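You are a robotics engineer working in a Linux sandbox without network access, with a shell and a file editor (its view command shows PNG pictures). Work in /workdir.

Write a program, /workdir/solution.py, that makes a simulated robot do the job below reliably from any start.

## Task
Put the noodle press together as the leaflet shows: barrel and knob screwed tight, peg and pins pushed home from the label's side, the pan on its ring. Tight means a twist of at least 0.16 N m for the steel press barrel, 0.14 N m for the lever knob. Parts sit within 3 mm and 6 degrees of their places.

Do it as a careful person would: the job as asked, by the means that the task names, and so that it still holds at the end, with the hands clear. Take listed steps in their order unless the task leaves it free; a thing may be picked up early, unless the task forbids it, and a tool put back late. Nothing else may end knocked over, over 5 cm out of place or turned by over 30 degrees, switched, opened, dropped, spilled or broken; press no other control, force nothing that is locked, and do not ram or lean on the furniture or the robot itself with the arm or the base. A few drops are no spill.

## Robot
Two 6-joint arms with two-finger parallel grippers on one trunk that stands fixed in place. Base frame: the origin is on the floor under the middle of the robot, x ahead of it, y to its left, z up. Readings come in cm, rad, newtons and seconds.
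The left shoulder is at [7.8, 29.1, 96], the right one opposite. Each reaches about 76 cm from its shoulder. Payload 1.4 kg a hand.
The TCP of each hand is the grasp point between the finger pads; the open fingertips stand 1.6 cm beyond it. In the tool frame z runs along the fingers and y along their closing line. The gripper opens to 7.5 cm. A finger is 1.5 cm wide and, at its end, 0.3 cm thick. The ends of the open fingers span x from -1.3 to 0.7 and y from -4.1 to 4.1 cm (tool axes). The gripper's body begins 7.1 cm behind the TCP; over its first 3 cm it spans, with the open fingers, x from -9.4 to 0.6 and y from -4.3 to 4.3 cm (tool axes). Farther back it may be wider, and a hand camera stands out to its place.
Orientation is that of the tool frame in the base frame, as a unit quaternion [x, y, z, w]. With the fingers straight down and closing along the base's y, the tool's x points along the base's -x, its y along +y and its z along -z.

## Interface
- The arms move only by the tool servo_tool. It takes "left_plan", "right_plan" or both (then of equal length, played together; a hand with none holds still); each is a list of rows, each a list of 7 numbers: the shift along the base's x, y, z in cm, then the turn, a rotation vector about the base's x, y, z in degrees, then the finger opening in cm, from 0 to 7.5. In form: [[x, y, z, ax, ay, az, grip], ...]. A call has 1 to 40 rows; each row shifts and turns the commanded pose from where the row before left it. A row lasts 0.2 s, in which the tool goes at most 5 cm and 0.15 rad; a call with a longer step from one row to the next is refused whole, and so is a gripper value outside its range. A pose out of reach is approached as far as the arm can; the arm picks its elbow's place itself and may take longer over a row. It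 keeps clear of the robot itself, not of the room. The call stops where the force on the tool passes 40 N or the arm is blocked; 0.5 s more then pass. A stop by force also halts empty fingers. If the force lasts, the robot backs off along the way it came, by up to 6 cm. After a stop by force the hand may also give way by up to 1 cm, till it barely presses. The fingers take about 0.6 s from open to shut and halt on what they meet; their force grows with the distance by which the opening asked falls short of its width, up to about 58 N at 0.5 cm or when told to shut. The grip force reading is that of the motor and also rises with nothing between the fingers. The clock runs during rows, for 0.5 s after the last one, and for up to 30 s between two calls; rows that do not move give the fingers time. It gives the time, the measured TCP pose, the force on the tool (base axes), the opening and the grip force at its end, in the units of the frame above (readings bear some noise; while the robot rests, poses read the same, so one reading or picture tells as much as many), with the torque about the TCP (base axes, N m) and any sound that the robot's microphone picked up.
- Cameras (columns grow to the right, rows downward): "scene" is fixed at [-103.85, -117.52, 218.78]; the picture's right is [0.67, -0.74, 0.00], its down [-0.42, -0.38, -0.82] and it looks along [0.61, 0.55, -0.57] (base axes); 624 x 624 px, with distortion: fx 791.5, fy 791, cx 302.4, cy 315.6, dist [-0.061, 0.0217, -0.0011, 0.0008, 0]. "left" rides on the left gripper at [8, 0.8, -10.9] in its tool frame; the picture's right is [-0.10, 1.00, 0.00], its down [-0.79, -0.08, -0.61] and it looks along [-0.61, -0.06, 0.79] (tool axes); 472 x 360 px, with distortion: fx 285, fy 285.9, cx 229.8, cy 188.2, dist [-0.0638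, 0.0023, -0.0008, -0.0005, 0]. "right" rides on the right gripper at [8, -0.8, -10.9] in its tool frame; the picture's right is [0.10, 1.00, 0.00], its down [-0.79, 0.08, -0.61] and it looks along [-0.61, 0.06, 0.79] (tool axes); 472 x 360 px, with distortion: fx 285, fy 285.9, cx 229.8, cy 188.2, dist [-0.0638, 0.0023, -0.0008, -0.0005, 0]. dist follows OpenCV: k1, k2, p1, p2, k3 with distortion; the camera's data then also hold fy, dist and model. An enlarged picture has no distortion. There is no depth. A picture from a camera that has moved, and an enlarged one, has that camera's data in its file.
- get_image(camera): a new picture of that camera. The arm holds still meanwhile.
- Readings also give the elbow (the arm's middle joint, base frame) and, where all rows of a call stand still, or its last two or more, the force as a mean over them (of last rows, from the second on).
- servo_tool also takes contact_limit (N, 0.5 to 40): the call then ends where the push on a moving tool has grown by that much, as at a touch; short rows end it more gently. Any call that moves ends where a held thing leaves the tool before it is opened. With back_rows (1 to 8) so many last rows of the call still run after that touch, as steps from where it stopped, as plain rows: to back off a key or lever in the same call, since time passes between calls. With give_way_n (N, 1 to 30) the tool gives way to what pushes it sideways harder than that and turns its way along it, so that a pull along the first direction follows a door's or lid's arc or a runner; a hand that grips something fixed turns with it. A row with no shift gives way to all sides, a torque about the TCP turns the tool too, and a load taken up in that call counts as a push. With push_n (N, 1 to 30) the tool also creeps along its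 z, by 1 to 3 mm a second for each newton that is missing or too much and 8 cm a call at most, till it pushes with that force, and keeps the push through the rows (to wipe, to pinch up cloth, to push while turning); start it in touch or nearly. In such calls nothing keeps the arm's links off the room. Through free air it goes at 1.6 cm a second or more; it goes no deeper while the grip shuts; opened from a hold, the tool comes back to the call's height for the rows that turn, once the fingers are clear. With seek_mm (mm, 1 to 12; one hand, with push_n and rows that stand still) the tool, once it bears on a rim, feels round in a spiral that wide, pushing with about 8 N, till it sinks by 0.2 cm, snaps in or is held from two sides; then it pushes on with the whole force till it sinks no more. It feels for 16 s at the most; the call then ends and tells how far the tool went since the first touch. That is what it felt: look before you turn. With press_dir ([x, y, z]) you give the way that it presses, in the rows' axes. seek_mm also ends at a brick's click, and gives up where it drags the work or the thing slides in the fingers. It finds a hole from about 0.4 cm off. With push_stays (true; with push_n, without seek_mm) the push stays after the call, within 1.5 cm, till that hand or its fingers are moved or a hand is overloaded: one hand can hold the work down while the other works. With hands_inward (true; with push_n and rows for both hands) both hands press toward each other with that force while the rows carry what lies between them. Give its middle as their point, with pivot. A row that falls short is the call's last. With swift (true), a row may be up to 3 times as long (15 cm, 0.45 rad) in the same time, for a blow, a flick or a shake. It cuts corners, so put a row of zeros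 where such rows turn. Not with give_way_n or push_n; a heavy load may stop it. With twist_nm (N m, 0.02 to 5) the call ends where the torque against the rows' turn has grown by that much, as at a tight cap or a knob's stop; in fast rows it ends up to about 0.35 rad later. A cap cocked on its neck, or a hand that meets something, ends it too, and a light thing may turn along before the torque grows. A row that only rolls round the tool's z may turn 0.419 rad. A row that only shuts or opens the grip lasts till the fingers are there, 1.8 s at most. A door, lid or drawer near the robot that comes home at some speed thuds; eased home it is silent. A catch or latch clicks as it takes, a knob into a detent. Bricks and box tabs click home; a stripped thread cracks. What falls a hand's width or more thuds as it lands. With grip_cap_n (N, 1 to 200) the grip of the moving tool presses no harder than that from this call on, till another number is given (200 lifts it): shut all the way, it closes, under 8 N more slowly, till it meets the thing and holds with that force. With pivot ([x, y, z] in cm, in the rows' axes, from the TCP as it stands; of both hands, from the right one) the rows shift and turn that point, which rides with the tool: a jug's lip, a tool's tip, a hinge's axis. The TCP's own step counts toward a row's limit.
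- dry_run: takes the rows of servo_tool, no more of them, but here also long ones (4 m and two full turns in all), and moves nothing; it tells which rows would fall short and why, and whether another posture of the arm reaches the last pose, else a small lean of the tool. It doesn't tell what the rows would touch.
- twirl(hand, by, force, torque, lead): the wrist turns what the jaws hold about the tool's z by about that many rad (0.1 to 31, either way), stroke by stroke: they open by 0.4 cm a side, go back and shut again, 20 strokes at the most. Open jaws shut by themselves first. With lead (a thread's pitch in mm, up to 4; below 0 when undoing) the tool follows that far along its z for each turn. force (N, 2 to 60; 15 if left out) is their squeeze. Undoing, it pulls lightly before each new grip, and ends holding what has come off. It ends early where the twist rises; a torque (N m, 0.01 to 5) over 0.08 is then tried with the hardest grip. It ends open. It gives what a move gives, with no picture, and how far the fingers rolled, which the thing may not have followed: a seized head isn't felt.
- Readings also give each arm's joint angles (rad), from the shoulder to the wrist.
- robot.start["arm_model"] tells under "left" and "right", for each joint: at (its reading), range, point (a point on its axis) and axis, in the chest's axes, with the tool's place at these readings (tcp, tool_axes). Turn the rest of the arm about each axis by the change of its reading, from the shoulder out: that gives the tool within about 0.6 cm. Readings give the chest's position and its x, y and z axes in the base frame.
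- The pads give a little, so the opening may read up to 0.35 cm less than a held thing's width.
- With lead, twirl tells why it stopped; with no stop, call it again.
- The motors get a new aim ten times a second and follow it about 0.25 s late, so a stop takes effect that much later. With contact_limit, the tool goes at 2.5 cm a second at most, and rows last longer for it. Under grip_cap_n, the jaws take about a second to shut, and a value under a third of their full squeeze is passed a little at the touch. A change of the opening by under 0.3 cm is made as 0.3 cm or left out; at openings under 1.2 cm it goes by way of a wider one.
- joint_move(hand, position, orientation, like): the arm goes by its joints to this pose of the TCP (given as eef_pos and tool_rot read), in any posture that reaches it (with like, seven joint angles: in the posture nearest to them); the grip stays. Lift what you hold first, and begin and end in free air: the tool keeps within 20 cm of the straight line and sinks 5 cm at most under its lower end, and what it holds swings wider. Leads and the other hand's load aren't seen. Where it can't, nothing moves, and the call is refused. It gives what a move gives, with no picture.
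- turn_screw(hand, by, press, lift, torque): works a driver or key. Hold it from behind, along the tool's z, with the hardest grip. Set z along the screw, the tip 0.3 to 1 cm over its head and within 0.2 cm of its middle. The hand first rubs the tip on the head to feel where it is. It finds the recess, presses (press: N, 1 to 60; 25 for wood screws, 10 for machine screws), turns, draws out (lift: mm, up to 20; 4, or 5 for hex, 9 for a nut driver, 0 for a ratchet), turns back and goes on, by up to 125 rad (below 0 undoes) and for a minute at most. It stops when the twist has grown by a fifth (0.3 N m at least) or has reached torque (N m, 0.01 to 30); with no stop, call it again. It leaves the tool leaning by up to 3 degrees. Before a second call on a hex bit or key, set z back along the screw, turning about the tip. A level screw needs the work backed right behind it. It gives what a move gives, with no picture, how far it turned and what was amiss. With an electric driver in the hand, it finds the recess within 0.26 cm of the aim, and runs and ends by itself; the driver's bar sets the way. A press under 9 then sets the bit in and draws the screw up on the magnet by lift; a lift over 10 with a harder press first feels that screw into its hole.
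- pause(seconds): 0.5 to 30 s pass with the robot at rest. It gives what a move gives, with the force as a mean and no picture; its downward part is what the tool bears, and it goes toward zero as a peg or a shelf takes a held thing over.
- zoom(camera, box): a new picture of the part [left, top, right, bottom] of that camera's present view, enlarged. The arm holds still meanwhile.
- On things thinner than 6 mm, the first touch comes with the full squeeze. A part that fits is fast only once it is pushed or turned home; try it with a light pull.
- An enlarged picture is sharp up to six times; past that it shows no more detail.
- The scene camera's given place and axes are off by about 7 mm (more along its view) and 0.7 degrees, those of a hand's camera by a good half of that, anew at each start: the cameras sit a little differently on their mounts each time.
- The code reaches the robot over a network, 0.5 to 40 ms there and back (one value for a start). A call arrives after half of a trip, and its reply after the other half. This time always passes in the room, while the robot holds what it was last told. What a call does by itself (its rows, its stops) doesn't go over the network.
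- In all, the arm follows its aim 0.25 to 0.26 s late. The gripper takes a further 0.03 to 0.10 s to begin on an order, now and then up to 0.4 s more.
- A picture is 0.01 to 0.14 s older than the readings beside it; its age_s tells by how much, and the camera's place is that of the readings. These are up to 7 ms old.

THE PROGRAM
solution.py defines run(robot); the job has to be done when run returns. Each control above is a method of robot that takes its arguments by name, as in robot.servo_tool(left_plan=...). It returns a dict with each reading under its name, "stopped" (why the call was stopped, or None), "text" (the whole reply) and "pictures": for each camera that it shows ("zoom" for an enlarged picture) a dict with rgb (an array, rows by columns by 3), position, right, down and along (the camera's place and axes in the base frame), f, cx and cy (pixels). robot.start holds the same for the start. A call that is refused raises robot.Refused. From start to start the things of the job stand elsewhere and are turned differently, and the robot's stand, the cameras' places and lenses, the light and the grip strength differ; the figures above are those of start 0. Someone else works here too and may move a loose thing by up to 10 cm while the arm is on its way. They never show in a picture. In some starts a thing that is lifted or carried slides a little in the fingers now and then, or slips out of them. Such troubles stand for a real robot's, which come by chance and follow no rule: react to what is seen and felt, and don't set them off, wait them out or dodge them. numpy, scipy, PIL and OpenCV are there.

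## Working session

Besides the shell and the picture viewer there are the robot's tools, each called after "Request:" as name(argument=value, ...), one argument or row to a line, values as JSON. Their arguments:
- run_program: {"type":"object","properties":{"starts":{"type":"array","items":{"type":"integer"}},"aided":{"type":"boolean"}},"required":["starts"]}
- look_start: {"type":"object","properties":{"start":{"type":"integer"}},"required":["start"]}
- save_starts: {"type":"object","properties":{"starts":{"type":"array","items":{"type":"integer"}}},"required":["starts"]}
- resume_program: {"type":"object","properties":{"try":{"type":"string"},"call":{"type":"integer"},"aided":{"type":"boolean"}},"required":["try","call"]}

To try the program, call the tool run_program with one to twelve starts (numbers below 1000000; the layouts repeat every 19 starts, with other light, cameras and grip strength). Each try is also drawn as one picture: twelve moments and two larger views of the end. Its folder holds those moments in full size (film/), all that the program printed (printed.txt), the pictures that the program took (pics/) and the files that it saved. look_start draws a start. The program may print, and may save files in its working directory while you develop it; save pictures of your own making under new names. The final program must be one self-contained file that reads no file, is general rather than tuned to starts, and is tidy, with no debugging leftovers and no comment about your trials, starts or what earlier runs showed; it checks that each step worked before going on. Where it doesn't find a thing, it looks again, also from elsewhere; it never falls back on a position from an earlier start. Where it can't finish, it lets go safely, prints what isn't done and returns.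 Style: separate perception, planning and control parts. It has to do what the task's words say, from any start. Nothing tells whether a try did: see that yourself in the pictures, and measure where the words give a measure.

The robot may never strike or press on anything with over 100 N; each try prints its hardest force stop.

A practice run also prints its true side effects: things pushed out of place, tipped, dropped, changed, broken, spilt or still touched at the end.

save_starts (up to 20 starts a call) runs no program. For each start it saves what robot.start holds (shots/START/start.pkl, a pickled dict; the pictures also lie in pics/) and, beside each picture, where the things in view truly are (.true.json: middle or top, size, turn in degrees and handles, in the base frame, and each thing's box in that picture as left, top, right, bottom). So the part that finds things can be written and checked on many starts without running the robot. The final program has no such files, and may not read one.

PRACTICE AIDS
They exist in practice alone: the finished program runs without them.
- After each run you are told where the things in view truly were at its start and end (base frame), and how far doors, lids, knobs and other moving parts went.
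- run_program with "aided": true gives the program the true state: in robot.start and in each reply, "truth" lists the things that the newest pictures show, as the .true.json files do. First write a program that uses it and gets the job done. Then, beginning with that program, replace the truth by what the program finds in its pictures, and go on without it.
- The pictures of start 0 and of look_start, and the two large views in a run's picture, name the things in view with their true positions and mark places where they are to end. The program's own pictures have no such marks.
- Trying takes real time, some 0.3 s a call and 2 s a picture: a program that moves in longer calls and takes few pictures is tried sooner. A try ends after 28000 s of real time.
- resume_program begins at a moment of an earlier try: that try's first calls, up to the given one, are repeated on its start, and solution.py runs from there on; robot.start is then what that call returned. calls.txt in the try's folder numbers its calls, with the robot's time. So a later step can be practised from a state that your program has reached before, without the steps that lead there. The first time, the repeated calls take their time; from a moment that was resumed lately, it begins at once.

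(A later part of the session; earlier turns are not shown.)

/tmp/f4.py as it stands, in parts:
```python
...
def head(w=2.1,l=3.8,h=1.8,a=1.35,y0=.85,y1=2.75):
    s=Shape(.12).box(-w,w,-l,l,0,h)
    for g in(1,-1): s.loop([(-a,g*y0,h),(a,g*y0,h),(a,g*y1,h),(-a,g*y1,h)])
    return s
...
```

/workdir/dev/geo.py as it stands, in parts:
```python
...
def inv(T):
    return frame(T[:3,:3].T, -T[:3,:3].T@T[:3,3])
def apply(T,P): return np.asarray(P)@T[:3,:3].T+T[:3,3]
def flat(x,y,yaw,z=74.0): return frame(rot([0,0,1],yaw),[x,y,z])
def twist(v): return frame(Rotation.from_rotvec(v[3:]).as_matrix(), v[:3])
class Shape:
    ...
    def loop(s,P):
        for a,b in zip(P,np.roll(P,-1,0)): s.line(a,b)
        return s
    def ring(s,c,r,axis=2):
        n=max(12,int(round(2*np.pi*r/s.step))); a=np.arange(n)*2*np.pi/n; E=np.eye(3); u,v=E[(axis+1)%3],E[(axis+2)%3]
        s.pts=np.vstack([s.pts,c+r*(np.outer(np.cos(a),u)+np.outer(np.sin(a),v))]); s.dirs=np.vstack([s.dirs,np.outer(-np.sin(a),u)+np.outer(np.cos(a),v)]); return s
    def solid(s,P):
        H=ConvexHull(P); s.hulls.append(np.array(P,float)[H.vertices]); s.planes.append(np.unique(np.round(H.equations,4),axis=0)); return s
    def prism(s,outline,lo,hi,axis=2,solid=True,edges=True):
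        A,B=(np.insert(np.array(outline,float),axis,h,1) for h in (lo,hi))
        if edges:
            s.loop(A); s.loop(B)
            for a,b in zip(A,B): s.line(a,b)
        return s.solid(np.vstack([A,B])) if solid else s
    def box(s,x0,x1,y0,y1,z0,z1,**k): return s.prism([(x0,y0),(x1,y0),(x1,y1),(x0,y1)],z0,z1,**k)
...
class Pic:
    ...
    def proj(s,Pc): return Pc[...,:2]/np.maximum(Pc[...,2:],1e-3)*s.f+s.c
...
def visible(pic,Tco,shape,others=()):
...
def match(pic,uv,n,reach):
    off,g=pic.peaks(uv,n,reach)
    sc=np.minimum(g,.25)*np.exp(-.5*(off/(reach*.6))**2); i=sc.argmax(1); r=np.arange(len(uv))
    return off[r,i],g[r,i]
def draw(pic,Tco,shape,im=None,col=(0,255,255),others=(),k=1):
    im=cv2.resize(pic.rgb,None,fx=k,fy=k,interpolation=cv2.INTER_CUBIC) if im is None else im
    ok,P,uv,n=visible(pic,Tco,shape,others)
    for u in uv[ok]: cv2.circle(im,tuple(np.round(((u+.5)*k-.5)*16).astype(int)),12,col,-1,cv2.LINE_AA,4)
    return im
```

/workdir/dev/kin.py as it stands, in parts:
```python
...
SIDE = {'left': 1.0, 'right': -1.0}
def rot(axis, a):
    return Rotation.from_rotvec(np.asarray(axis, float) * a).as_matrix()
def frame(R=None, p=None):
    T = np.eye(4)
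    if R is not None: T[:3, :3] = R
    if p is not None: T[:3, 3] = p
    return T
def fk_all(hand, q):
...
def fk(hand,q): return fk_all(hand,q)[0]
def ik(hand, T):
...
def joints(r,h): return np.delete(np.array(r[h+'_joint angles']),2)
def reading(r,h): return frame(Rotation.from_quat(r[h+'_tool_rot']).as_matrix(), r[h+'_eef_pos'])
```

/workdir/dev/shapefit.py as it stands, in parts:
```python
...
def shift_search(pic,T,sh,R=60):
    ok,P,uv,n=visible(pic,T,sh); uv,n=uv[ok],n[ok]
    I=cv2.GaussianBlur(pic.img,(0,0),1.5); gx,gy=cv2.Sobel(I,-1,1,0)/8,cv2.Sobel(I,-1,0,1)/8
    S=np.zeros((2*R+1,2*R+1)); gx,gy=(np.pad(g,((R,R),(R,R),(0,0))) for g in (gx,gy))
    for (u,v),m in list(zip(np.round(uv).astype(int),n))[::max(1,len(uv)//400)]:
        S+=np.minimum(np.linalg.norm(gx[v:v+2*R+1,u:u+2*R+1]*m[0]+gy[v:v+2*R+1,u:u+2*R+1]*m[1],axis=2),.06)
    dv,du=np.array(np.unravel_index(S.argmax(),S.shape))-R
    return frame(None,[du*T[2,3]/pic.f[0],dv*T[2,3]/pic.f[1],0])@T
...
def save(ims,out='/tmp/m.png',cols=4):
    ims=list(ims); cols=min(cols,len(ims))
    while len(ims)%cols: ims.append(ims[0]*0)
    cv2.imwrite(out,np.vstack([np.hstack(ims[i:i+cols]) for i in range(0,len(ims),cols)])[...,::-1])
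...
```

```bash
cd /workdir
cat > dev/models0.py <<'EOF'
from geo import *
def hexa(f,x=0): return [(x+f/2/np.cos(np.pi/6)*np.cos(a),f/2/np.cos(np.pi/6)*np.sin(a)) for a in np.arange(6)*np.pi/3]
def stand(bx=15,by=7.5,bz=1.4,lx0=10.38,lx1=12.9,ly0=6.15,ly1=4.05,z0=7.15,z1=11.4,mx=14,my=4,px0=-11.5,px1=-7.95,py=.9,pz=18.4,lipx=-10.86,lipz=19.85,hx=4,hf=5.15,ox0=-11.53,ox1=-7.47,oy0=.97,oy1=2.63,pegx=-9.5,pegz=9.9,pegr=.43,la=-5.45,lb=1.6,lc=7.7,ld=10.55,hr=1.77,hz=10.6,step=.3):
    s=Shape(step)
    s.box(-bx,bx,-by,by,0,bz).box(-mx,mx,-my,my,z0,z1).box(px0,px1,-py,py,z1,pz).box(px0,lipx,-py,py,pz,lipz)
    for a,b in((lx0,lx1),(-lx1,-lx0)): s.prism([(-ly0,bz),(ly0,bz),(ly1,z0),(-ly1,z0)],a,b,0)
    s.loop(np.insert(hexa(hf,hx),2,z1,1))
    for g in (1,-1):
        s.loop([(ox0,g*oy0,z1),(ox1,g*oy0,z1),(ox1,g*oy1,z1),(ox0,g*oy1,z1)]); s.ring([pegx,g*my,pegz],pegr,1)
    s.loop([(la,-my,lc),(lb,-my,lc),(lb,-my,ld),(la,-my,ld)])
    return s
def gripper(w):
    s=Shape()
    for g in (1,-1):
        s.solid([(x,g*(w/2+y),z) for x0,x1,y0,y1,z in ((-.9,.8,0,.35,1.65),(-3.6,.8,0,1.3,-1)) for x in(x0,x1) for y in(y0,y1)])
        s.solid([(x,g*(w/2+y),z) for x0,x1,y0,y1,z in ((-3.6,.8,0,1.3,-1),(-9.4,.8,.2,3.2,-4.5),(-9.4,.8,.2,3.2,-6.6)) for x in(x0,x1) for y in(y0,y1)])
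    return s.box(-9.4,.8,-5,5,-8.5,-5.5,edges=False)
CAM={'left':frame(np.array([[-.0995,.995,0],[-.789,-.079,-.609],[-.606,-.061,.793]]).T,[8,.8,-10.9]),'right':frame(np.array([[.0995,.995,0],[-.789,.079,-.609],[-.606,.061,.793]]).T,[8,-.8,-10.9])}
EOF
cat > /tmp/c1.py <<'EOF'
import sys; sys.path.insert(0,'dev')
from shapefit import *; from models0 import *
def refine(pic,T,sh,reaches):
    for reach in reaches:
        ok,P,uv,n=visible(pic,T,sh,pic.others); P,uv,n=P[ok],uv[ok],n[ok]; off,g=match(pic,uv,n,reach)
        J=np.stack([((pic.proj(apply(T@twist(e*1e-4),P))-uv)*n).sum(1)/1e-4 for e in np.eye(6)],1); w0=np.clip((g-.01)/.04,0,1); x=np.zeros(6)
        for sc in (reach*.6,reach*.4,max(.5,reach*.25),max(.5,reach*.2)):
            w=w0/(1+((off-J@x)/sc)**2)**2; x=np.linalg.solve(J.T@(J*w[:,None])+np.diag([2,2,2,500,500,500]),J.T@(w*off))
        T=T@twist(x)
    return T,w.mean()
sh=stand(); G=gripper(7.5); R={}
for s in (17,2,12):
    st,out=pickle.load(open(f'runs/010_start{s}/cal.pkl','rb')); W=flat(*st['centre'][:2],np.radians(st['yaw'])); R[s]=[]; ims=[]
    for h,cmd,r,p in out:
        pic=Pic(p); Tt=reading(r,h); pic.others=[(G,inv(pic.T)@Tt)]; T0=inv(pic.T)@W; best=(0,-1)
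        for roll in (0,-.04,.04,-.08,.08):
            T=shift_search(pic,frame(rot([0,0,1],roll))@T0,sh,35); c=refine(pic,T,sh,(10,8,6,4,3,2,2))
            if c[1]>best[1]: best=c
            if c[1]>.62: break
        T,q=best; R[s].append((h,cmd,r,pic.T,T,q,p)); E=inv(pic.T)@W@inv(T)
        if s==17 and len(R[s])%3==0: print(h,round(q,2),'cam err (base)',(W@inv(T))[:3,3]-pic.T[:3,3],np.degrees(Rotation.from_matrix((W@inv(T))[:3,:3]@pic.T[:3,:3].T).as_rotvec()))
        if len(ims)<8: ims.append(draw(pic,T,sh,draw(pic,T0,sh,col=(255,0,0),others=pic.others),others=pic.others))
    print(s,np.sort([x[5] for x in R[s]])[::4]); R[s]=(W,R[s])
    if s==17: save(ims)
pickle.dump(R,open('dev/cal.pkl','wb'))
print(inv(reading(r,h))@pic.T)
EOF
time python3 /tmp/c1.py
```

```text
left 0.41 cam err (base) [0.439 0.188 0.346] [1.541 1.797 0.764]
left 0.6 cam err (base) [0.128 0.144 0.144] [-0.806  1.826  0.14 ]
left 0.52 cam err (base) [-0.215  0.228  0.135] [-0.513  2.116  0.036]
left 0.47 cam err (base) [ 0.305  0.46  -0.003] [-0.54   1.655  0.528]
left 0.5 cam err (base) [-0.065  0.23  -0.421] [-0.385  2.12   0.043]
left 0.45 cam err (base) [0.039 0.216 0.485] [-1.158  1.525  0.004]
left 0.46 cam err (base) [-0.078 -0.014  0.564] [-0.932  1.435  0.425]
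left 0.44 cam err (base) [-0.233  0.101  0.277] [-0.349  1.88   0.085]
left 0.5 cam err (base) [ 0.565  0.235 -0.382] [ 1.222  2.145 -0.032]
left 0.47 cam err (base) [0.145 0.255 0.179] [ 0.933  2.19  -0.217]
right 0.49 cam err (base) [ 0.527 -0.505 -0.786] [-3.424 -0.357 -0.317]
right 0.61 cam err (base) [ 0.076 -0.267  0.062] [-2.308  1.205 -0.575]
right 0.52 cam err (base) [ 0.255 -0.056  0.289] [-2.92  -1.169  0.848]
right 0.52 cam err (base) [ 0.174 -0.007  0.153] [-2.751  0.816  0.38 ]
right 0.57 cam err (base) [ 0.339  0.008 -0.714] [-3.208  0.462 -0.097]
right 0.54 cam err (base) [-0.141 -0.379 -0.097] [-2.314  1.569 -0.336]
right 0.6 cam err (base) [ 0.098 -0.173  0.221] [-2.649  0.969 -0.339]
right 0.65 cam err (base) [ 0.8    0.383 -0.847] [-3.023  1.541  0.089]
right 0.53 cam err (base) [ 0.899  0.342 -0.601] [-2.265  1.821  0.187]
right 0.47 cam err (base) [-0.05  -0.392  0.038] [-2.148  1.755 -0.414]
17 [0.411 0.434 0.447 0.463 0.469 0.474 0.5   0.511 0.52  0.525 0.532 0.56  0.575 0.587 0.608]
2 [0.336 0.477 0.511 0.532 0.545 0.566 0.583 0.59  0.597 0.603 0.612 0.621 0.647 0.657 0.662]
12 [0.445 0.48  0.497 0.518 0.537 0.552 0.556 0.563 0.571 0.577 0.586 0.589 0.593 0.595 0.61 ]
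[[  0.095  -0.787  -0.609   7.954]
 [  0.995   0.075   0.058  -0.697]
 [ -0.     -0.612   0.791 -10.826]
 [  0.      0.      0.      1.   ]]
real	1m20.992s
user	1m18.965s
sys	0m2.447s
```

View /tmp/m.png

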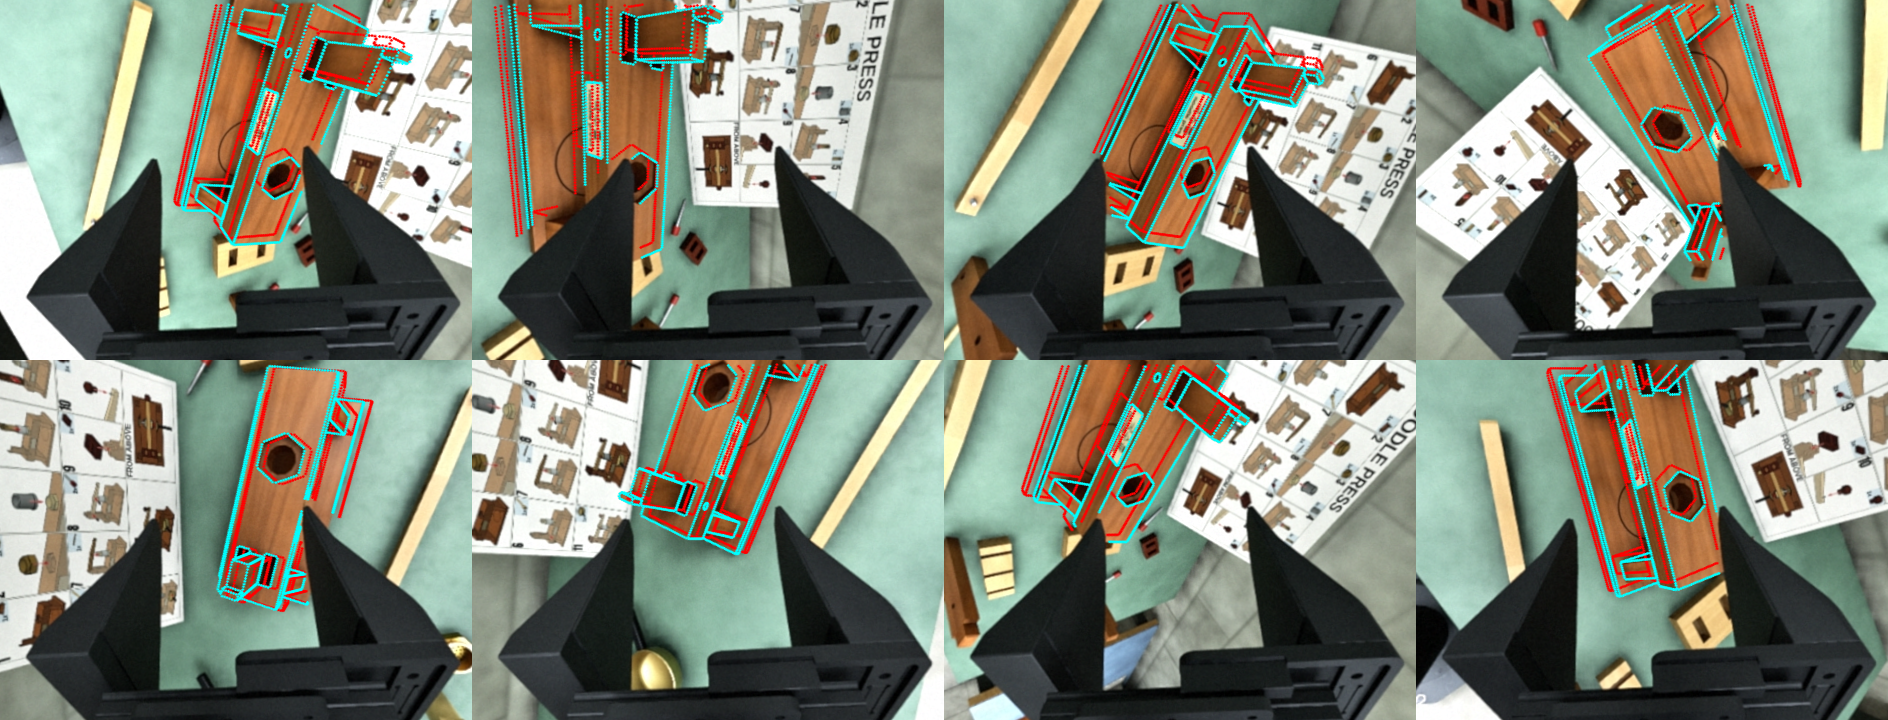

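```bash
cd /workdir; cat > /tmp/c2.py <<'EOF'
import sys; sys.path.insert(0,'dev')
from shapefit import *; from models0 import *
from scipy.optimize import least_squares
R=pickle.load(open('dev/cal.pkl','rb')); sh=stand(); G=gripper(7.5)
def grav(h,q):
    T,P,A=fk_all(h,q); ms=[(1.2,(P[1]+P[2])/2,1),(1.0,(P[2]+P[3])/2,2),(.5,(P[3]+P[4])/2,3),(.4,P[4],4),(.7,apply(T,[-4,0,-9]),5)]
    return np.array([sum(np.cross(c-P[j],[0,0,-9.81*m])@A[j]/100 for m,c,k in ms if k>=j) for j in range(6)])
D={}
for s,(W,L) in R.items():
    D[s]=[]
    for h,cmd,r,Tc,T,qual,p in L:
        pic=Pic(p); Tt=reading(r,h); q=ik(h,Tt)[0]; ok,P,uv,n=visible(pic,T,sh,[(G,inv(pic.T)@Tt)]); k=np.flatnonzero(ok)[::max(1,ok.sum()//40)]
        if qual>.42: D[s].append(dict(h=h,q=q,qj=joints(r,h),M=inv(Tt)@Tc,P=P[k],uv=uv[k],n=n[k],g=grav(h,q),d=ik(h,cmd)[0]-q,pic=pic,T=T,r=r))
pickle.dump({s:(R[s][0],[{k:v for k,v in d.items() if k!='pic'} for d in D[s]]) for s in D},open('/tmp/D.pkl','wb'))
for s in D:
  W=R[s][0]
  for h in SIDE:
    L=[d for d in D[s] if d['h']==h]; M=np.mean([d['M'] for d in L],0)
    for use in ('off','off+sag','off+sag+bl','off+sag+gsign'):
        def res(x,split=False):
            out=[]; Ww=W@twist([x[0],x[1],0,0,0,x[2]]); C=twist(x[3:9])
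            for d in L:
                q=d['q']+x[9:15]+('sag' in use)*x[15:21]*d['g']+('bl' in use)*x[21:27]*np.sign(d['d'])+('gsign' in use)*x[21:27]*np.tanh(d['g']/.03)
                T=inv(fk(h,q)@M@C)@Ww; out.append(((d['pic'].proj(apply(T,d['P']))-d['uv'])*d['n']).sum(1))
            if split: return out
            return np.r_[np.concatenate(out),x/np.r_[.05,.05,.008,[.4]*3,[.01]*3,[.05]*6,[.05]*6,[.02]*6]*2]
        x=least_squares(res,np.zeros(27),loss='soft_l1',f_scale=.7,x_scale='jac').x; e=np.array([np.sqrt((o**2).mean()) for o in res(x,1)])
        print(s,h,use,'px med %.2f max %.2f'%(np.median(e),e.max()), *(['cam',x[3:6].round(2),np.degrees(x[6:9]).round(1),'off',np.degrees(x[9:15]).round(1),'sag',np.degrees(x[15:21]).round(2),'bl',np.degrees(x[21:27]).round(2)] if use.count('+')==2 else []))
d=np.array([d['d'] for d in D[17] if d['h']=='left']); print('cmd-q abs',np.median(np.abs(d),0),np.abs(d).std(0)); print(np.array([d['g'] for d in L]).std(0),np.array([d['g'] for d in L]).mean(0))
EOF
time python3 /tmp/c2.py
```

```text
17 left off px med 0.60 max 1.72
17 left off+sag px med 0.51 max 1.59
17 left off+sag+bl px med 0.38 max 0.89 cam [ 0.    0.09 -0.04] [ 0.1 -0.1 -0. ] off [-0.7 -0.1 -1.9  1.9 -1.  -0. ] sag [ 0.    0.03  0.32  0.16  0.82 -7.12] bl [-0.15 -0.07 -0.01 -0.03 -0.02 -0.05]
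17 left off+sag+gsign px med 0.50 max 1.56 cam [0.05 0.08 0.02] [ 0.2 -0.1 -0.1] off [-0.7 -1.2 -1.5  1.5 -1.  -0. ] sag [ 0.    0.06  0.45  0.16  0.72 -0.11] bl [-0.   -0.13 -0.14  0.17  0.1  -0.14]
17 right off px med 0.68 max 1.73
17 right off+sag px med 0.58 max 1.83
17 right off+sag+bl px med 0.37 max 1.06 cam [0.21 0.21 0.01] [-0.2 -0.1 -0.2] off [-0.4  0.1  1.   1.7  1.7 -0.1] sag [-0.    0.02 -0.17  0.57  0.43  1.74] bl [-0.11 -0.08 -0.02 -0.04 -0.03 -0.17]
17 right off+sag+gsign px med 0.59 max 1.78 cam [0.19 0.11 0.11] [-0.2 -0.  -0.1] off [-0.4 -0.3  1.1  1.4  1.7  0. ] sag [-0.    0.02 -0.14  0.79  0.95 -0.03] bl [ 0.   -0.05  0.13  0.01 -0.07  0.47]
2 left off px med 0.42 max 1.87
2 left off+sag px med 0.40 max 1.79
2 left off+sag+bl px med 0.34 max 0.98 cam [0.1  0.38 0.01] [-0.1 -0.  -0. ] off [ 0.6  0.3 -0.7 -0.2  1.3 -3.5] sag [ 0.    0.01  0.06 -0.12 -0.31 -0.2 ] bl [-0.16 -0.05 -0.02 -0.04 -0.05 -0.08]
2 left off+sag+gsign px med 0.42 max 1.74 cam [0.08 0.41 0.06] [-0. -0.  0.] off [ 0.6 -0.3  0.1 -0.5  1.3 -3.6] sag [ 0.    0.02  0.04 -0.11 -0.53 -0.  ] bl [ 0.   -0.05  0.02 -0.02 -0.01  0.22]
2 right off px med 0.79 max 2.65
2 right off+sag px med 0.70 max 1.84
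2 right off+sag+bl px med 0.42 max 1.29 cam [-0.2  -0.2   0.38] [0.  0.1 0.2] off [ 1.2 -2.2  0.1 -2.9  0.8  1.5] sag [ 0.    0.13  0.22  0.09  1.29 -0.89] bl [-0.15 -0.06 -0.03 -0.03 -0.05  0.09]
2 right off+sag+gsign px med 0.68 max 1.93 cam [-0.18 -0.25  0.36] [0.  0.  0.2] off [ 1.1 -3.3  0.8 -2.9  0.8  1.4] sag [ 0.    0.18  0.22  0.1   0.82 -0.04] bl [ 0.   -0.17  0.11 -0.16  0.16 -0.02]
12 left off px med 0.53 max 1.36
12 left off+sag px med 0.45 max 1.36
12 left off+sag+bl px med 0.46 max 1.09 cam [-0.36  0.36 -0.07] [0.4 0.1 0.1] off [-0.6 -0.6 -0.2  0.8 -0.8  1.8] sag [-0.    0.07 -0.05  0.56  1.02  1.04] bl [-0.03 -0.05 -0.01 -0.02  0.05 -0.02]
12 left off+sag+gsign px med 0.38 max 1.41 cam [-0.39  0.34 -0.05] [0.5 0.1 0.1] off [-0.6 -0.5  0.2  0.7 -0.8  1.7] sag [-0.    0.05 -0.11  0.53  0.83  0.02] bl [-0.   -0.07  0.03  0.13  0.01  0.02]
12 right off px med 0.62 max 1.83
12 right off+sag px med 0.58 max 1.91
12 right off+sag+bl px med 0.31 max 1.53 cam [-0.07 -0.15  0.74] [-0.  -0.2 -0. ] off [-1.2  0.2 -0.1  1.2 -1.6  2.3] sag [-0.    0.01  0.05  0.3   0.56 -1.66] bl [-0.13 -0.07 -0.03 -0.03 -0.02 -0.06]
12 right off+sag+gsign px med 0.58 max 1.93 cam [-0.11 -0.15  0.89] [ 0.1 -0.2 -0. ] off [-1.2 -0.3  0.4  0.8 -1.7  2.3] sag [-0.    0.02  0.02  0.58  0.37 -0.02] bl [-0.   -0.04  0.06  0.1  -0.01 -0.06]
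cmd-q abs [0.006 0.018 0.015 0.012 0.018 0.014] [0.003 0.005 0.007 0.007 0.004 0.003]
[0.    1.221 0.178 0.158 0.151 0.014] [ 0.     8.934  5.993  0.906 -0.028  0.006]
real	0m45.255s
user	1m25.813s
sys	0m0.631s
```

```bash
cd /workdir
cat > /tmp/c3.py <<'EOF'
import sys; sys.path.insert(0,'dev')
from shapefit import *; from models0 import *
D=pickle.load(open('/tmp/D.pkl','rb'))
for s,(W,L0) in D.items():
  for h in SIDE:
    L=[d for d in L0 if d['h']==h]; d=np.array([x['d'] for x in L]); g=np.array([x['g'] for x in L]); tau=[]
    for x in L:
        T,P,A=fk_all(h,x['q']); F=np.array(x['r'][h+'_contact_force']); M=np.array(x['r'][h+'_torque'])
        tau.append(np.cross(A,(T[:3,3]-P)/100)@F+A@M)
    tau=np.array(tau); kp=-(tau*d).sum(0)/(d*d).sum(0)
    pos=np.array([np.median(d[d[:,j]>0,j]) for j in range(6)]); neg=np.array([np.median(d[d[:,j]<0,j]) for j in range(6)])
    print(s,h,'kp',kp.round(1),'res',(tau+kp*d).std(0).round(2),'+',(pos*1e3).round(0),'-',(neg*1e3).round(0))
    if s==17 and h=='left': print((d*1e3).round(0).astype(int).T); print(g[:,1].round(0))
EOF
python3 /tmp/c3.py
```

```text
17 left kp [ 22.8 -16.9  89.  -39.5   0.4   5.2] res [0.69 0.62 0.84 1.   0.14 0.2 ] + [ 7. 17. 19.  7. 18. 15.] - [ -5. -20. -13. -17. -18. -13.]
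[[  8   7  -7  -3  -5   5   3  -1   7  -6   9  11   3  -6   3   9  -5   5   9  -1   5  -8  -4  -7  -8  10  -4   9  -5]
 [ 12  22 -26  18 -21 -13  18 -24 -18  12  15  14  25 -32  23 -15  11  19 -25  18  11 -22  17  20 -18 -19  12 -14   9]
 [ 19   9 -18 -12  20 -26 -15  14  22 -12 -18  -8 -25  28 -16  18 -10 -12  30  -7   1  21 -22 -13  11  21  -8 -15  -4]
 [-13 -15 -16   4 -21  17   4 -13   6   7 -13   2  12 -28   7 -21   6   7 -28  -5   1 -23  13  11  11 -22   3  10 -17]
 [ 19  19 -14 -19 -16  11  21 -18  10 -22  20  17  18 -18  12  20 -18  17  18 -22  14 -12 -15 -17 -23  26 -14  17  23]
 [-10  -9  14  14  -5 -13 -14   9 -13  16  15  -9 -15 -14  15 -11  17 -14  13  17 -13  13  17 -12 -13  14  15  17 -11]]
[7. 8. 9. 9. 5. 5. 9. 8. 4. 6. 6. 9. 9. 9. 9. 5. 6. 8. 7. 7. 9. 6. 8. 8. 6. 7. 7. 5. 8.]
17 right kp [ 55.4  -8.2 102.5 -48.1  -2.4   3.4] res [0.71 0.84 0.75 0.85 0.17 0.17] + [ 5. 15. 16. 11. 15. 11.] - [ -5. -19. -15. -16. -17. -16.]
2 left kp [ 41.6 -24.2  80.1 -50.4  -1.3   3.7] res [0.75 0.54 0.49 0.95 0.17 0.2 ] + [ 5. 22. 13. 16. 18.  9.] - [ -7. -18. -24. -13. -13. -12.]
2 right kp [ 73.7 -19.9  99.5 -34.1  -6.3   0.5] res [0.62 0.79 0.73 1.22 0.22 0.22] + [ 5. 21. 14. 16. 14. 11.] - [ -5. -21. -19. -17. -14. -14.]
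12 left kp [ 24.5 -12.3  85.5 -29.    1.1   6.1] res [0.55 0.59 0.62 0.86 0.17 0.15] + [ 7. 17. 15. 11. 19. 12.] - [ -3. -14. -18. -19. -12.  -7.]
12 right kp [ 85.3 -23.5  89.2 -47.1 -10.9   1.6] res [0.66 0.9  0.84 1.02 0.21 0.23] + [ 7. 20. 14. 19. 11. 12.] - [ -6. -20. -25. -21. -12. -12.]
```

```bash
cd /workdir; cat > /tmp/c3.py <<'EOF'
import sys; sys.path.insert(0,'dev')
from shapefit import *; from models0 import *
D=pickle.load(open('/tmp/D.pkl','rb'))
for s,(W,L0) in D.items():
  for h in SIDE:
    L=[d for d in L0 if d['h']==h]
    for mode in ('full','pos'):
      A_=[];b=[];A2=[];b2=[]
      for x in L:
        T,P,A=fk_all(h,x['q']); F=np.array(x['r'].get(h+'_mean force',x['r'][h+'_contact_force'])); M=np.array(x['r'][h+'_torque'])
        J=np.c_[np.cross(A,(T[:3,3]-P)/100),A]
        X=-np.linalg.pinv(J)*x['d'] if mode=='full' else np.r_[-np.linalg.pinv(J[:,:3])*x['d'],-np.linalg.pinv(J[:,3:])*x['d']]
        A_.append(X[:3]);b.append(F);A2.append(X[3:]);b2.append(M)
      o=[]
      for a,bb in ((A_,b),(A2,b2)):
        a=np.vstack(a);bb=np.concatenate(bb);k=np.linalg.lstsq(a,bb,rcond=None)[0]; o+=[k.round(1),(bb-a@k).std().round(2),bb.std().round(2)]
      print(s,h,mode,*o)
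EOF
python3 /tmp/c3.py
```

```text
17 left full [36.3 40.8 29.6 -6.5 -3.7  3.1] 1.3 3.52 [1.8 1.4 0.1 1.5 4.  2.9] 0.04 0.07
17 left pos [ -8.7  24.5 154.6  25.2 -27.   11.7] 2.01 3.52 [-6.3  3.3 -1.7  7.6  4.1  6.5] 0.03 0.07
17 right full [23.  38.3 40.1 -1.7  7.9  1.5] 0.81 3.39 [-1.8  0.7  0.   2.   4.4  3.5] 0.04 0.07
17 right pos [-17.1  30.5 174.8  50.8 -93.3  17.7] 1.78 3.39 [-3.3  2.5 -3.3  9.   4.6  5.9] 0.03 0.07
2 left full [32.3 29.6 24.3 -3.4 -3.7  3.4] 0.97 3.44 [ 0.1  0.  -0.3  2.   3.8  1.7] 0.03 0.06
2 left pos [ 31.4  13.3 127.2  11.5 -10.3  34. ] 1.45 3.44 [-0.3  0.   1.  10.5  4.1  4.5] 0.03 0.06
2 right full [35.4 39.5 29.   2.4 -0.   3.9] 0.82 3.95 [-3.1  0.6  0.1  1.7  4.1  2.4] 0.03 0.07
2 right pos [113.8  31.6 144.3  20.   56.   77. ] 2.06 3.95 [-2.8  1.  -0.1 11.   4.2  4. ] 0.03 0.07
12 left full [18.7 30.  35.1 -3.6  6.5  0.5] 0.87 2.93 [-7.9 -0.2 -0.2  2.4  5.2  1.7] 0.04 0.07
12 left pos [ 18.3  25.1 137.1  20.8 -11.9  78.3] 1.37 2.93 [-2.8 -0.1  0.5 11.1  4.6  4.3] 0.03 0.07
12 right full [31.2 44.9 19.7  9.   4.4  3. ] 1.04 3.98 [ 1.5  0.2 -0.5  2.5  3.2  3.6] 0.04 0.07
12 right pos [ 20.6  29.3 136.7  23.3 -99.3   0.3] 1.99 3.98 [-5.  -0.2  1.5 14.8  3.9  5.6] 0.03 0.07
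```

```bash
mkdir -p /workdir/src; cd /workdir; grep -h -o '"name": "noodle press leaflet[^}]*' -r shots | head -0; python3 - <<'EOF'
import pickle
for t,p in []: pass
import re,glob
st,out=pickle.load(open('/workdir/runs/010_start17/cal.pkl','rb'))
print(out[3][2].keys()); print(out[3][2]['text'][-400:])
EOF
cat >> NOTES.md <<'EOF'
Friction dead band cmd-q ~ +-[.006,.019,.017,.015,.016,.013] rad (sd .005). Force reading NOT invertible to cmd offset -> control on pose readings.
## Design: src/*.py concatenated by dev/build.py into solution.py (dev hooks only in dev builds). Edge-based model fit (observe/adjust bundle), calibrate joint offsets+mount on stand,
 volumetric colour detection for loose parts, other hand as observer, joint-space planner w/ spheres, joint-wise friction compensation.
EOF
cat > src/a_geometry.py <<'EOF'
"""Assemble the noodle press with two soft arms.

Parts of this file: geometry and part models, kinematics, perception, planning, control, the job.
Lengths are in cm, angles in rad, poses are 4 x 4 matrices in the base frame.
"""
import itertools

import cv2
import numpy as np
from scipy.spatial import ConvexHull
from scipy.spatial.transform import Rotation

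# ======================================================================================
# Geometry
# ======================================================================================

BENCH = 74.0
X, Y, Z = np.eye(3)
DEG = np.pi / 180


def frame(rotation=None, origin=None):
    pose = np.eye(4)
    if rotation is not None:
        pose[:3, :3] = rotation
    if origin is not None:
        pose[:3, 3] = origin
    return pose


def shift(x, y, z):
    return frame(origin=(x, y, z))


def turn(axis, angle):
    return frame(cv2.Rodrigues(np.asarray(axis, float) * angle)[0])


def twist(v):
    """Pose from a shift and a rotation vector."""
    return frame(cv2.Rodrigues(np.array(v[3:], float))[0], v[:3])


def untwist(pose):
    return np.r_[pose[:3, 3], Rotation.from_matrix(pose[:3, :3]).as_rotvec()]


def inv(pose):
    return frame(pose[:3, :3].T, -pose[:3, :3].T @ pose[:3, 3])


def apply(pose, points):
    return np.asarray(points) @ pose[:3, :3].T + pose[:3, 3]


def on_bench(x, y, yaw):
    return shift(x, y, BENCH) @ turn(Z, yaw)


def yaw_of(pose):
    return np.arctan2(pose[1, 0], pose[0, 0])


def wrap(angle, period=2 * np.pi):
    return (angle + period / 2) % period - period / 2


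def blend(a, b, t):
    """The pose a share t of the way from a to b."""
    return a @ twist(t * untwist(inv(a) @ b))


def norm(v):
    return np.linalg.norm(v, axis=-1)


class Shape:
    """A thing as the edges that a camera can see and the convex solids that it fills."""

    STEP = 0.08

    def __init__(self):
        self.points, self.tangents = np.zeros((0, 3)), np.zeros((0, 3))
        self.cones, self.hulls, self.planes = [], [], []
        self.skin = np.zeros((0, 3))
        self.middle, self.radius = np.zeros(3), 0.0

    def _sample(self, a, b):
        length = norm(b - a)
        n = max(1, int(length / self.STEP) - 1)
        return a + np.outer((np.arange(n) + 1) / (n + 1), b - a), np.tile((b - a) / length, (n, 1))

    def _add(self, points, tangents):
        self.points = np.vstack([self.points, points])
        self.tangents = np.vstack([self.tangents, tangents])
        return self

    def line(self, *corners):
        for a, b in zip(corners, corners[1:]):
            self._add(*self._sample(np.array(a, float), np.array(b, float)))
        return self

    def loop(self, corners):
        return self.line(*corners, corners[0])

    def ring(self, centre, radius, axis=2):
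        a = np.linspace(0, 2 * np.pi, int(2 * np.pi * radius / self.STEP), endpoint=False)[:, None]
        u, v = np.eye(3)[(axis + 1) % 3], np.eye(3)[(axis + 2) % 3]
        return self._add(centre + radius * (np.cos(a) * u + np.sin(a) * v), np.cos(a) * v - np.sin(a) * u)

    def solid(self, corners):
        corners = np.array(corners, float)
        hull = ConvexHull(corners)
        self.hulls.append(corners[hull.vertices])
        self.planes.append(np.unique(np.round(hull.equations, 4), axis=0))
        skin = [self.skin, self.hulls[-1]]
        for a, b in corners[hull.simplices[:, :2]]:
            skin.append(np.linspace(a, b, 2 + int(norm(b - a) / 1.2)))
        skin = np.vstack(skin)
        self.skin = skin[np.sort(np.unique(np.floor(skin / 0.9 + 0.5), axis=0, return_index=True)[1])]
        every = np.vstack(self.hulls)
        self.middle = (every.min(0) + every.max(0)) / 2
        self.radius = norm(every - self.middle).max()
        return self

    def prism(self, outline, low, high, axis=2, solid=True, edges=True):
        a, b = (np.insert(np.array(outline, float), axis, h, 1) for h in (low, high))
        if edges:
            self.loop(a).loop(b)
            for pair in zip(a, b):
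                self.line(*pair)
        return self.solid(np.vstack([a, b])) if solid else self

    def box(self, x0, x1, y0, y1, z0, z1, **options):
        return self.prism(oblong(x0, x1, y0, y1), z0, z1, **options)

    def lathe(self, profile, rings, axis=2, at=(0, 0, 0)):
        """A round solid from (radius, height) pairs; rings names the pairs that show as edges."""
        at, e = np.array(at, float), np.eye(3)
        a = np.arange(12)[:, None] * np.pi / 6
        circle = np.cos(a) * e[(axis + 1) % 3] + np.sin(a) * e[(axis + 2) % 3]
        self.cones += [(at, e[axis], *p, *q) for p, q in zip(profile, profile[1:])]
        for i in rings:
            self.ring(at + e[axis] * profile[i][1], profile[i][0], axis)
        return self.solid(np.vstack([at + e[axis] * h + r * circle for r, h in profile]))

    def edges(self, eye):
        """Points and tangents of the sharp edges and of the outlines as seen from the eye."""
        found = [(self.points, self.tangents)]
        for at, axis, r0, h0, r1, h1 in self.cones:
            height = (eye - at) @ axis
            out = eye - at - height * axis
            c = (r0 + (r1 - r0) / (h1 - h0) * (height - h0)) / max(norm(out), 1e-6)
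            if abs(c) < 0.98:
                out = out / norm(out)
                side = np.sqrt(1 - c * c) * np.cross(axis, out)
                for u in (c * out + side, c * out - side):
                    found.append(self._sample(at + axis * h0 + r0 * u, at + axis * h1 + r1 * u))
        return np.vstack([f[0] for f in found]), np.vstack([f[1] for f in found])

    def hides(self, eye, points, grow):
        """Which points lie behind the solids (grown by a margin) as seen from the eye."""
        hidden = np.zeros(len(points), bool)
        for planes in self.planes:
            a = points @ planes[:, :3].T + planes[:, 3] - grow
            b = eye @ planes[:, :3].T + planes[:, 3] - grow
            t = a / np.where(a == b, 1e-9, a - b)
            enters, leaves = np.where(a > 0, t, 0).max(1), np.where(b > 0, t, 1).min(1)
            hidden |= ~((a > 0) & (b > 0)).any(1) & (enters < leaves)
        return hidden

    def distance(self, points):
        """Signed distance to the solids; off a corner it comes out somewhat short."""
        return np.min([(points @ p[:, :3].T + p[:, 3]).max(-1) for p in self.planes], axis=0)


def oblong(x0, x1, y0, y1):
    return [(x0, y0), (x1, y0), (x1, y1), (x0, y1)]


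def hexagon(across, x=0.0):
    a = np.arange(6) * np.pi / 3
    return across / np.sqrt(3) * np.c_[np.cos(a), np.sin(a)] + (x, 0)


def at_height(outline, z):
    return np.insert(np.array(outline, float), 2, z, 1)


# ======================================================================================
# Part models. Standing things have their origin under their middle; the peg and the pins
# lie along their y axis, tip ahead. The stand's post is at -x and its label at -y.
# ======================================================================================

def stand_shape():
    s = Shape().box(-15, 15, -7.5, 7.5, 0, 1.4).box(-14, 14, -4, 4, 7.15, 11.4)
    s.box(-11.5, -7.95, -0.9, 0.9, 11.4, 18.4).box(-11.5, -10.86, -0.9, 0.9, 18.4, 19.85)
    s.loop(at_height(hexagon(5.15, 4), 11.4))
    s.loop([(-5.45, -4, 7.7), (1.6, -4, 7.7), (1.6, -4, 10.55), (-5.45, -4, 10.55)])
    for side in (1, -1):
        s.prism([(-6.15, 1.4), (6.15, 1.4), (4.05, 7.15), (-4.05, 7.15)], side * 10.38, side * 12.9, axis=0)
        s.loop(at_height(oblong(-11.53, -7.47, side * 0.97, side * 2.63), 11.4))
        s.ring((-9.5, side * 4, 9.9), 0.43, axis=1)
    return s


def upright_shape():
    s = Shape().box(-2, 2, -0.8, 0.8, 0.15, 15).box(-1.2, 1.2, -0.8, 0.8, 15, 16.85)
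    for y, z in itertools.product((-0.8, 0.8), (1.5, 11.3)):
        s.ring((0, y, z), 0.43, axis=1)
    return s


def plunger_shape():
    s = Shape().lathe([(1.75, 0.1), (1.75, 7.5)], [0, 1])
    for side in (1, -1):
        s.box(-1.3, 1.3, side * 0.95, side * 1.75, 6.9, 10.1).ring((0, side * 1.75, 8.8), 0.43, axis=1)
    return s


def lever_shape():
    thick = [(10.5, 0), (-13.42, 0), (-14.05, 0.63), (-14.05, 1.97), (-13.42, 2.6), (2.75, 2.6), (10.5, 1.6)]
    s = Shape().prism(thick[1:] + [(14.05, 1.6), (14.05, 0)], -0.9, 0.9, axis=1, solid=False)
    s.prism(thick, -0.9, 0.9, axis=1, edges=False).box(10.5, 14.05, -0.9, 0.9, 0, 1.6, edges=False)
    s.lathe([(0.3, 1.6), (0.3, 2.55)], [1], at=(12.45, 0, 0))
    arc = np.linspace(-np.pi / 2, np.pi / 2, 6)
    for y in (-0.9, 0.9):
        s.ring((-12.75, y, 1.3), 0.43, axis=1)
        s.loop([(0.77 + k * (0.3 + 0.43 * np.cos(a)), y, 1.3 + k * 0.43 * np.sin(a)) for k in (1, -1) for a in arc])
    return s


def head_shape():
    s = Shape().box(-2.1, 2.1, -3.8, 3.8, 0, 1.8)
    for side, z in itertools.product((1, -1), (0, 1.8)):
        s.loop(at_height(oblong(-1.35, 1.35, side * 0.85, side * 2.76), z))
    return s


def pin_shape(length, head):
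    """Origin at the underside of the head."""
    tip = length - head
    s = Shape().lathe([(0.8, -head), (0.8, 0)], [0, 1], axis=1)
    return s.lathe([(0.4, 0), (0.4, tip - 0.55), (0.13, tip)], [2], axis=1)


def knob_shape():
    s = Shape().lathe([(0.9, 0), (0.9, 1.3)], [0])
    return s.lathe([(1.2, 1.4), (1.6, 1.77), (1.6, 3.0), (1.2, 3.35), (0.3, 3.5)], [1, 2])


def gripper_shape(width):
    """What the hand's own camera sees of the gripper, in the tool frame."""
    s = Shape().box(-9.4, 0.8, -5, 5, -8.5, -5.5, edges=False)
    levels = [(-0.9, 0.0, 0.35, 1.65), (-3.6, 0.0, 1.3, -1.0), (-9.4, 0.1, 3.2, -4.5), (-9.4, 0.1, 3.2, -6.6)]
    for side, part in itertools.product((1, -1), (levels[:2], levels[1:])):
        s.solid([(x, side * (width / 2 + y), z) for back, *ys, z in part for x in (back, 0.8) for y in ys])
    return s


SHAPES = {
    "stand": stand_shape(),
    "die": Shape().prism(hexagon(4.8), 0.1, 1.65).lathe([(2.06, 1.7), (2.06, 2.5)], [0, 1]).ring((0, 0, 2.5), 1.77),
    "barrel": (Shape().lathe([(2.52, 0), (2.52, 0.8)], [0, 1]).lathe([(2.29, 0.9), (2.29, 5)], [1])
               .ring((0, 0, 5), 1.77)),
    "plunger": plunger_shape(),
    "upright": upright_shape(),
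    "peg": pin_shape(10.2, 1.65),
    "lever": lever_shape(),
    "pin": pin_shape(7.4, 1.8),
    "head": head_shape(),
    "knob": knob_shape(),
    "pan": Shape().lathe([(4.3, 0), (4.9, 1.2), (5.2, 4)], [0, 2]).box(-0.7, 0.7, -12.2, -5.2, 2.6, 4),
    "rest": Shape().box(-7, 7, -2.2, 2.2, 0, 2),
    "block": Shape().box(-4, 4, -6, 6, 0, 2.6),
}
EOF
cat > src/b_kinematics.py <<'EOF'


# ======================================================================================
# Kinematics
# ======================================================================================

HANDS = ("left", "right")
SIDE = {"left": 1.0, "right": -1.0}
JOINT_LOW = np.array([-2.583, -1.536, 0.035, -1.536, 0.035, -2.059])
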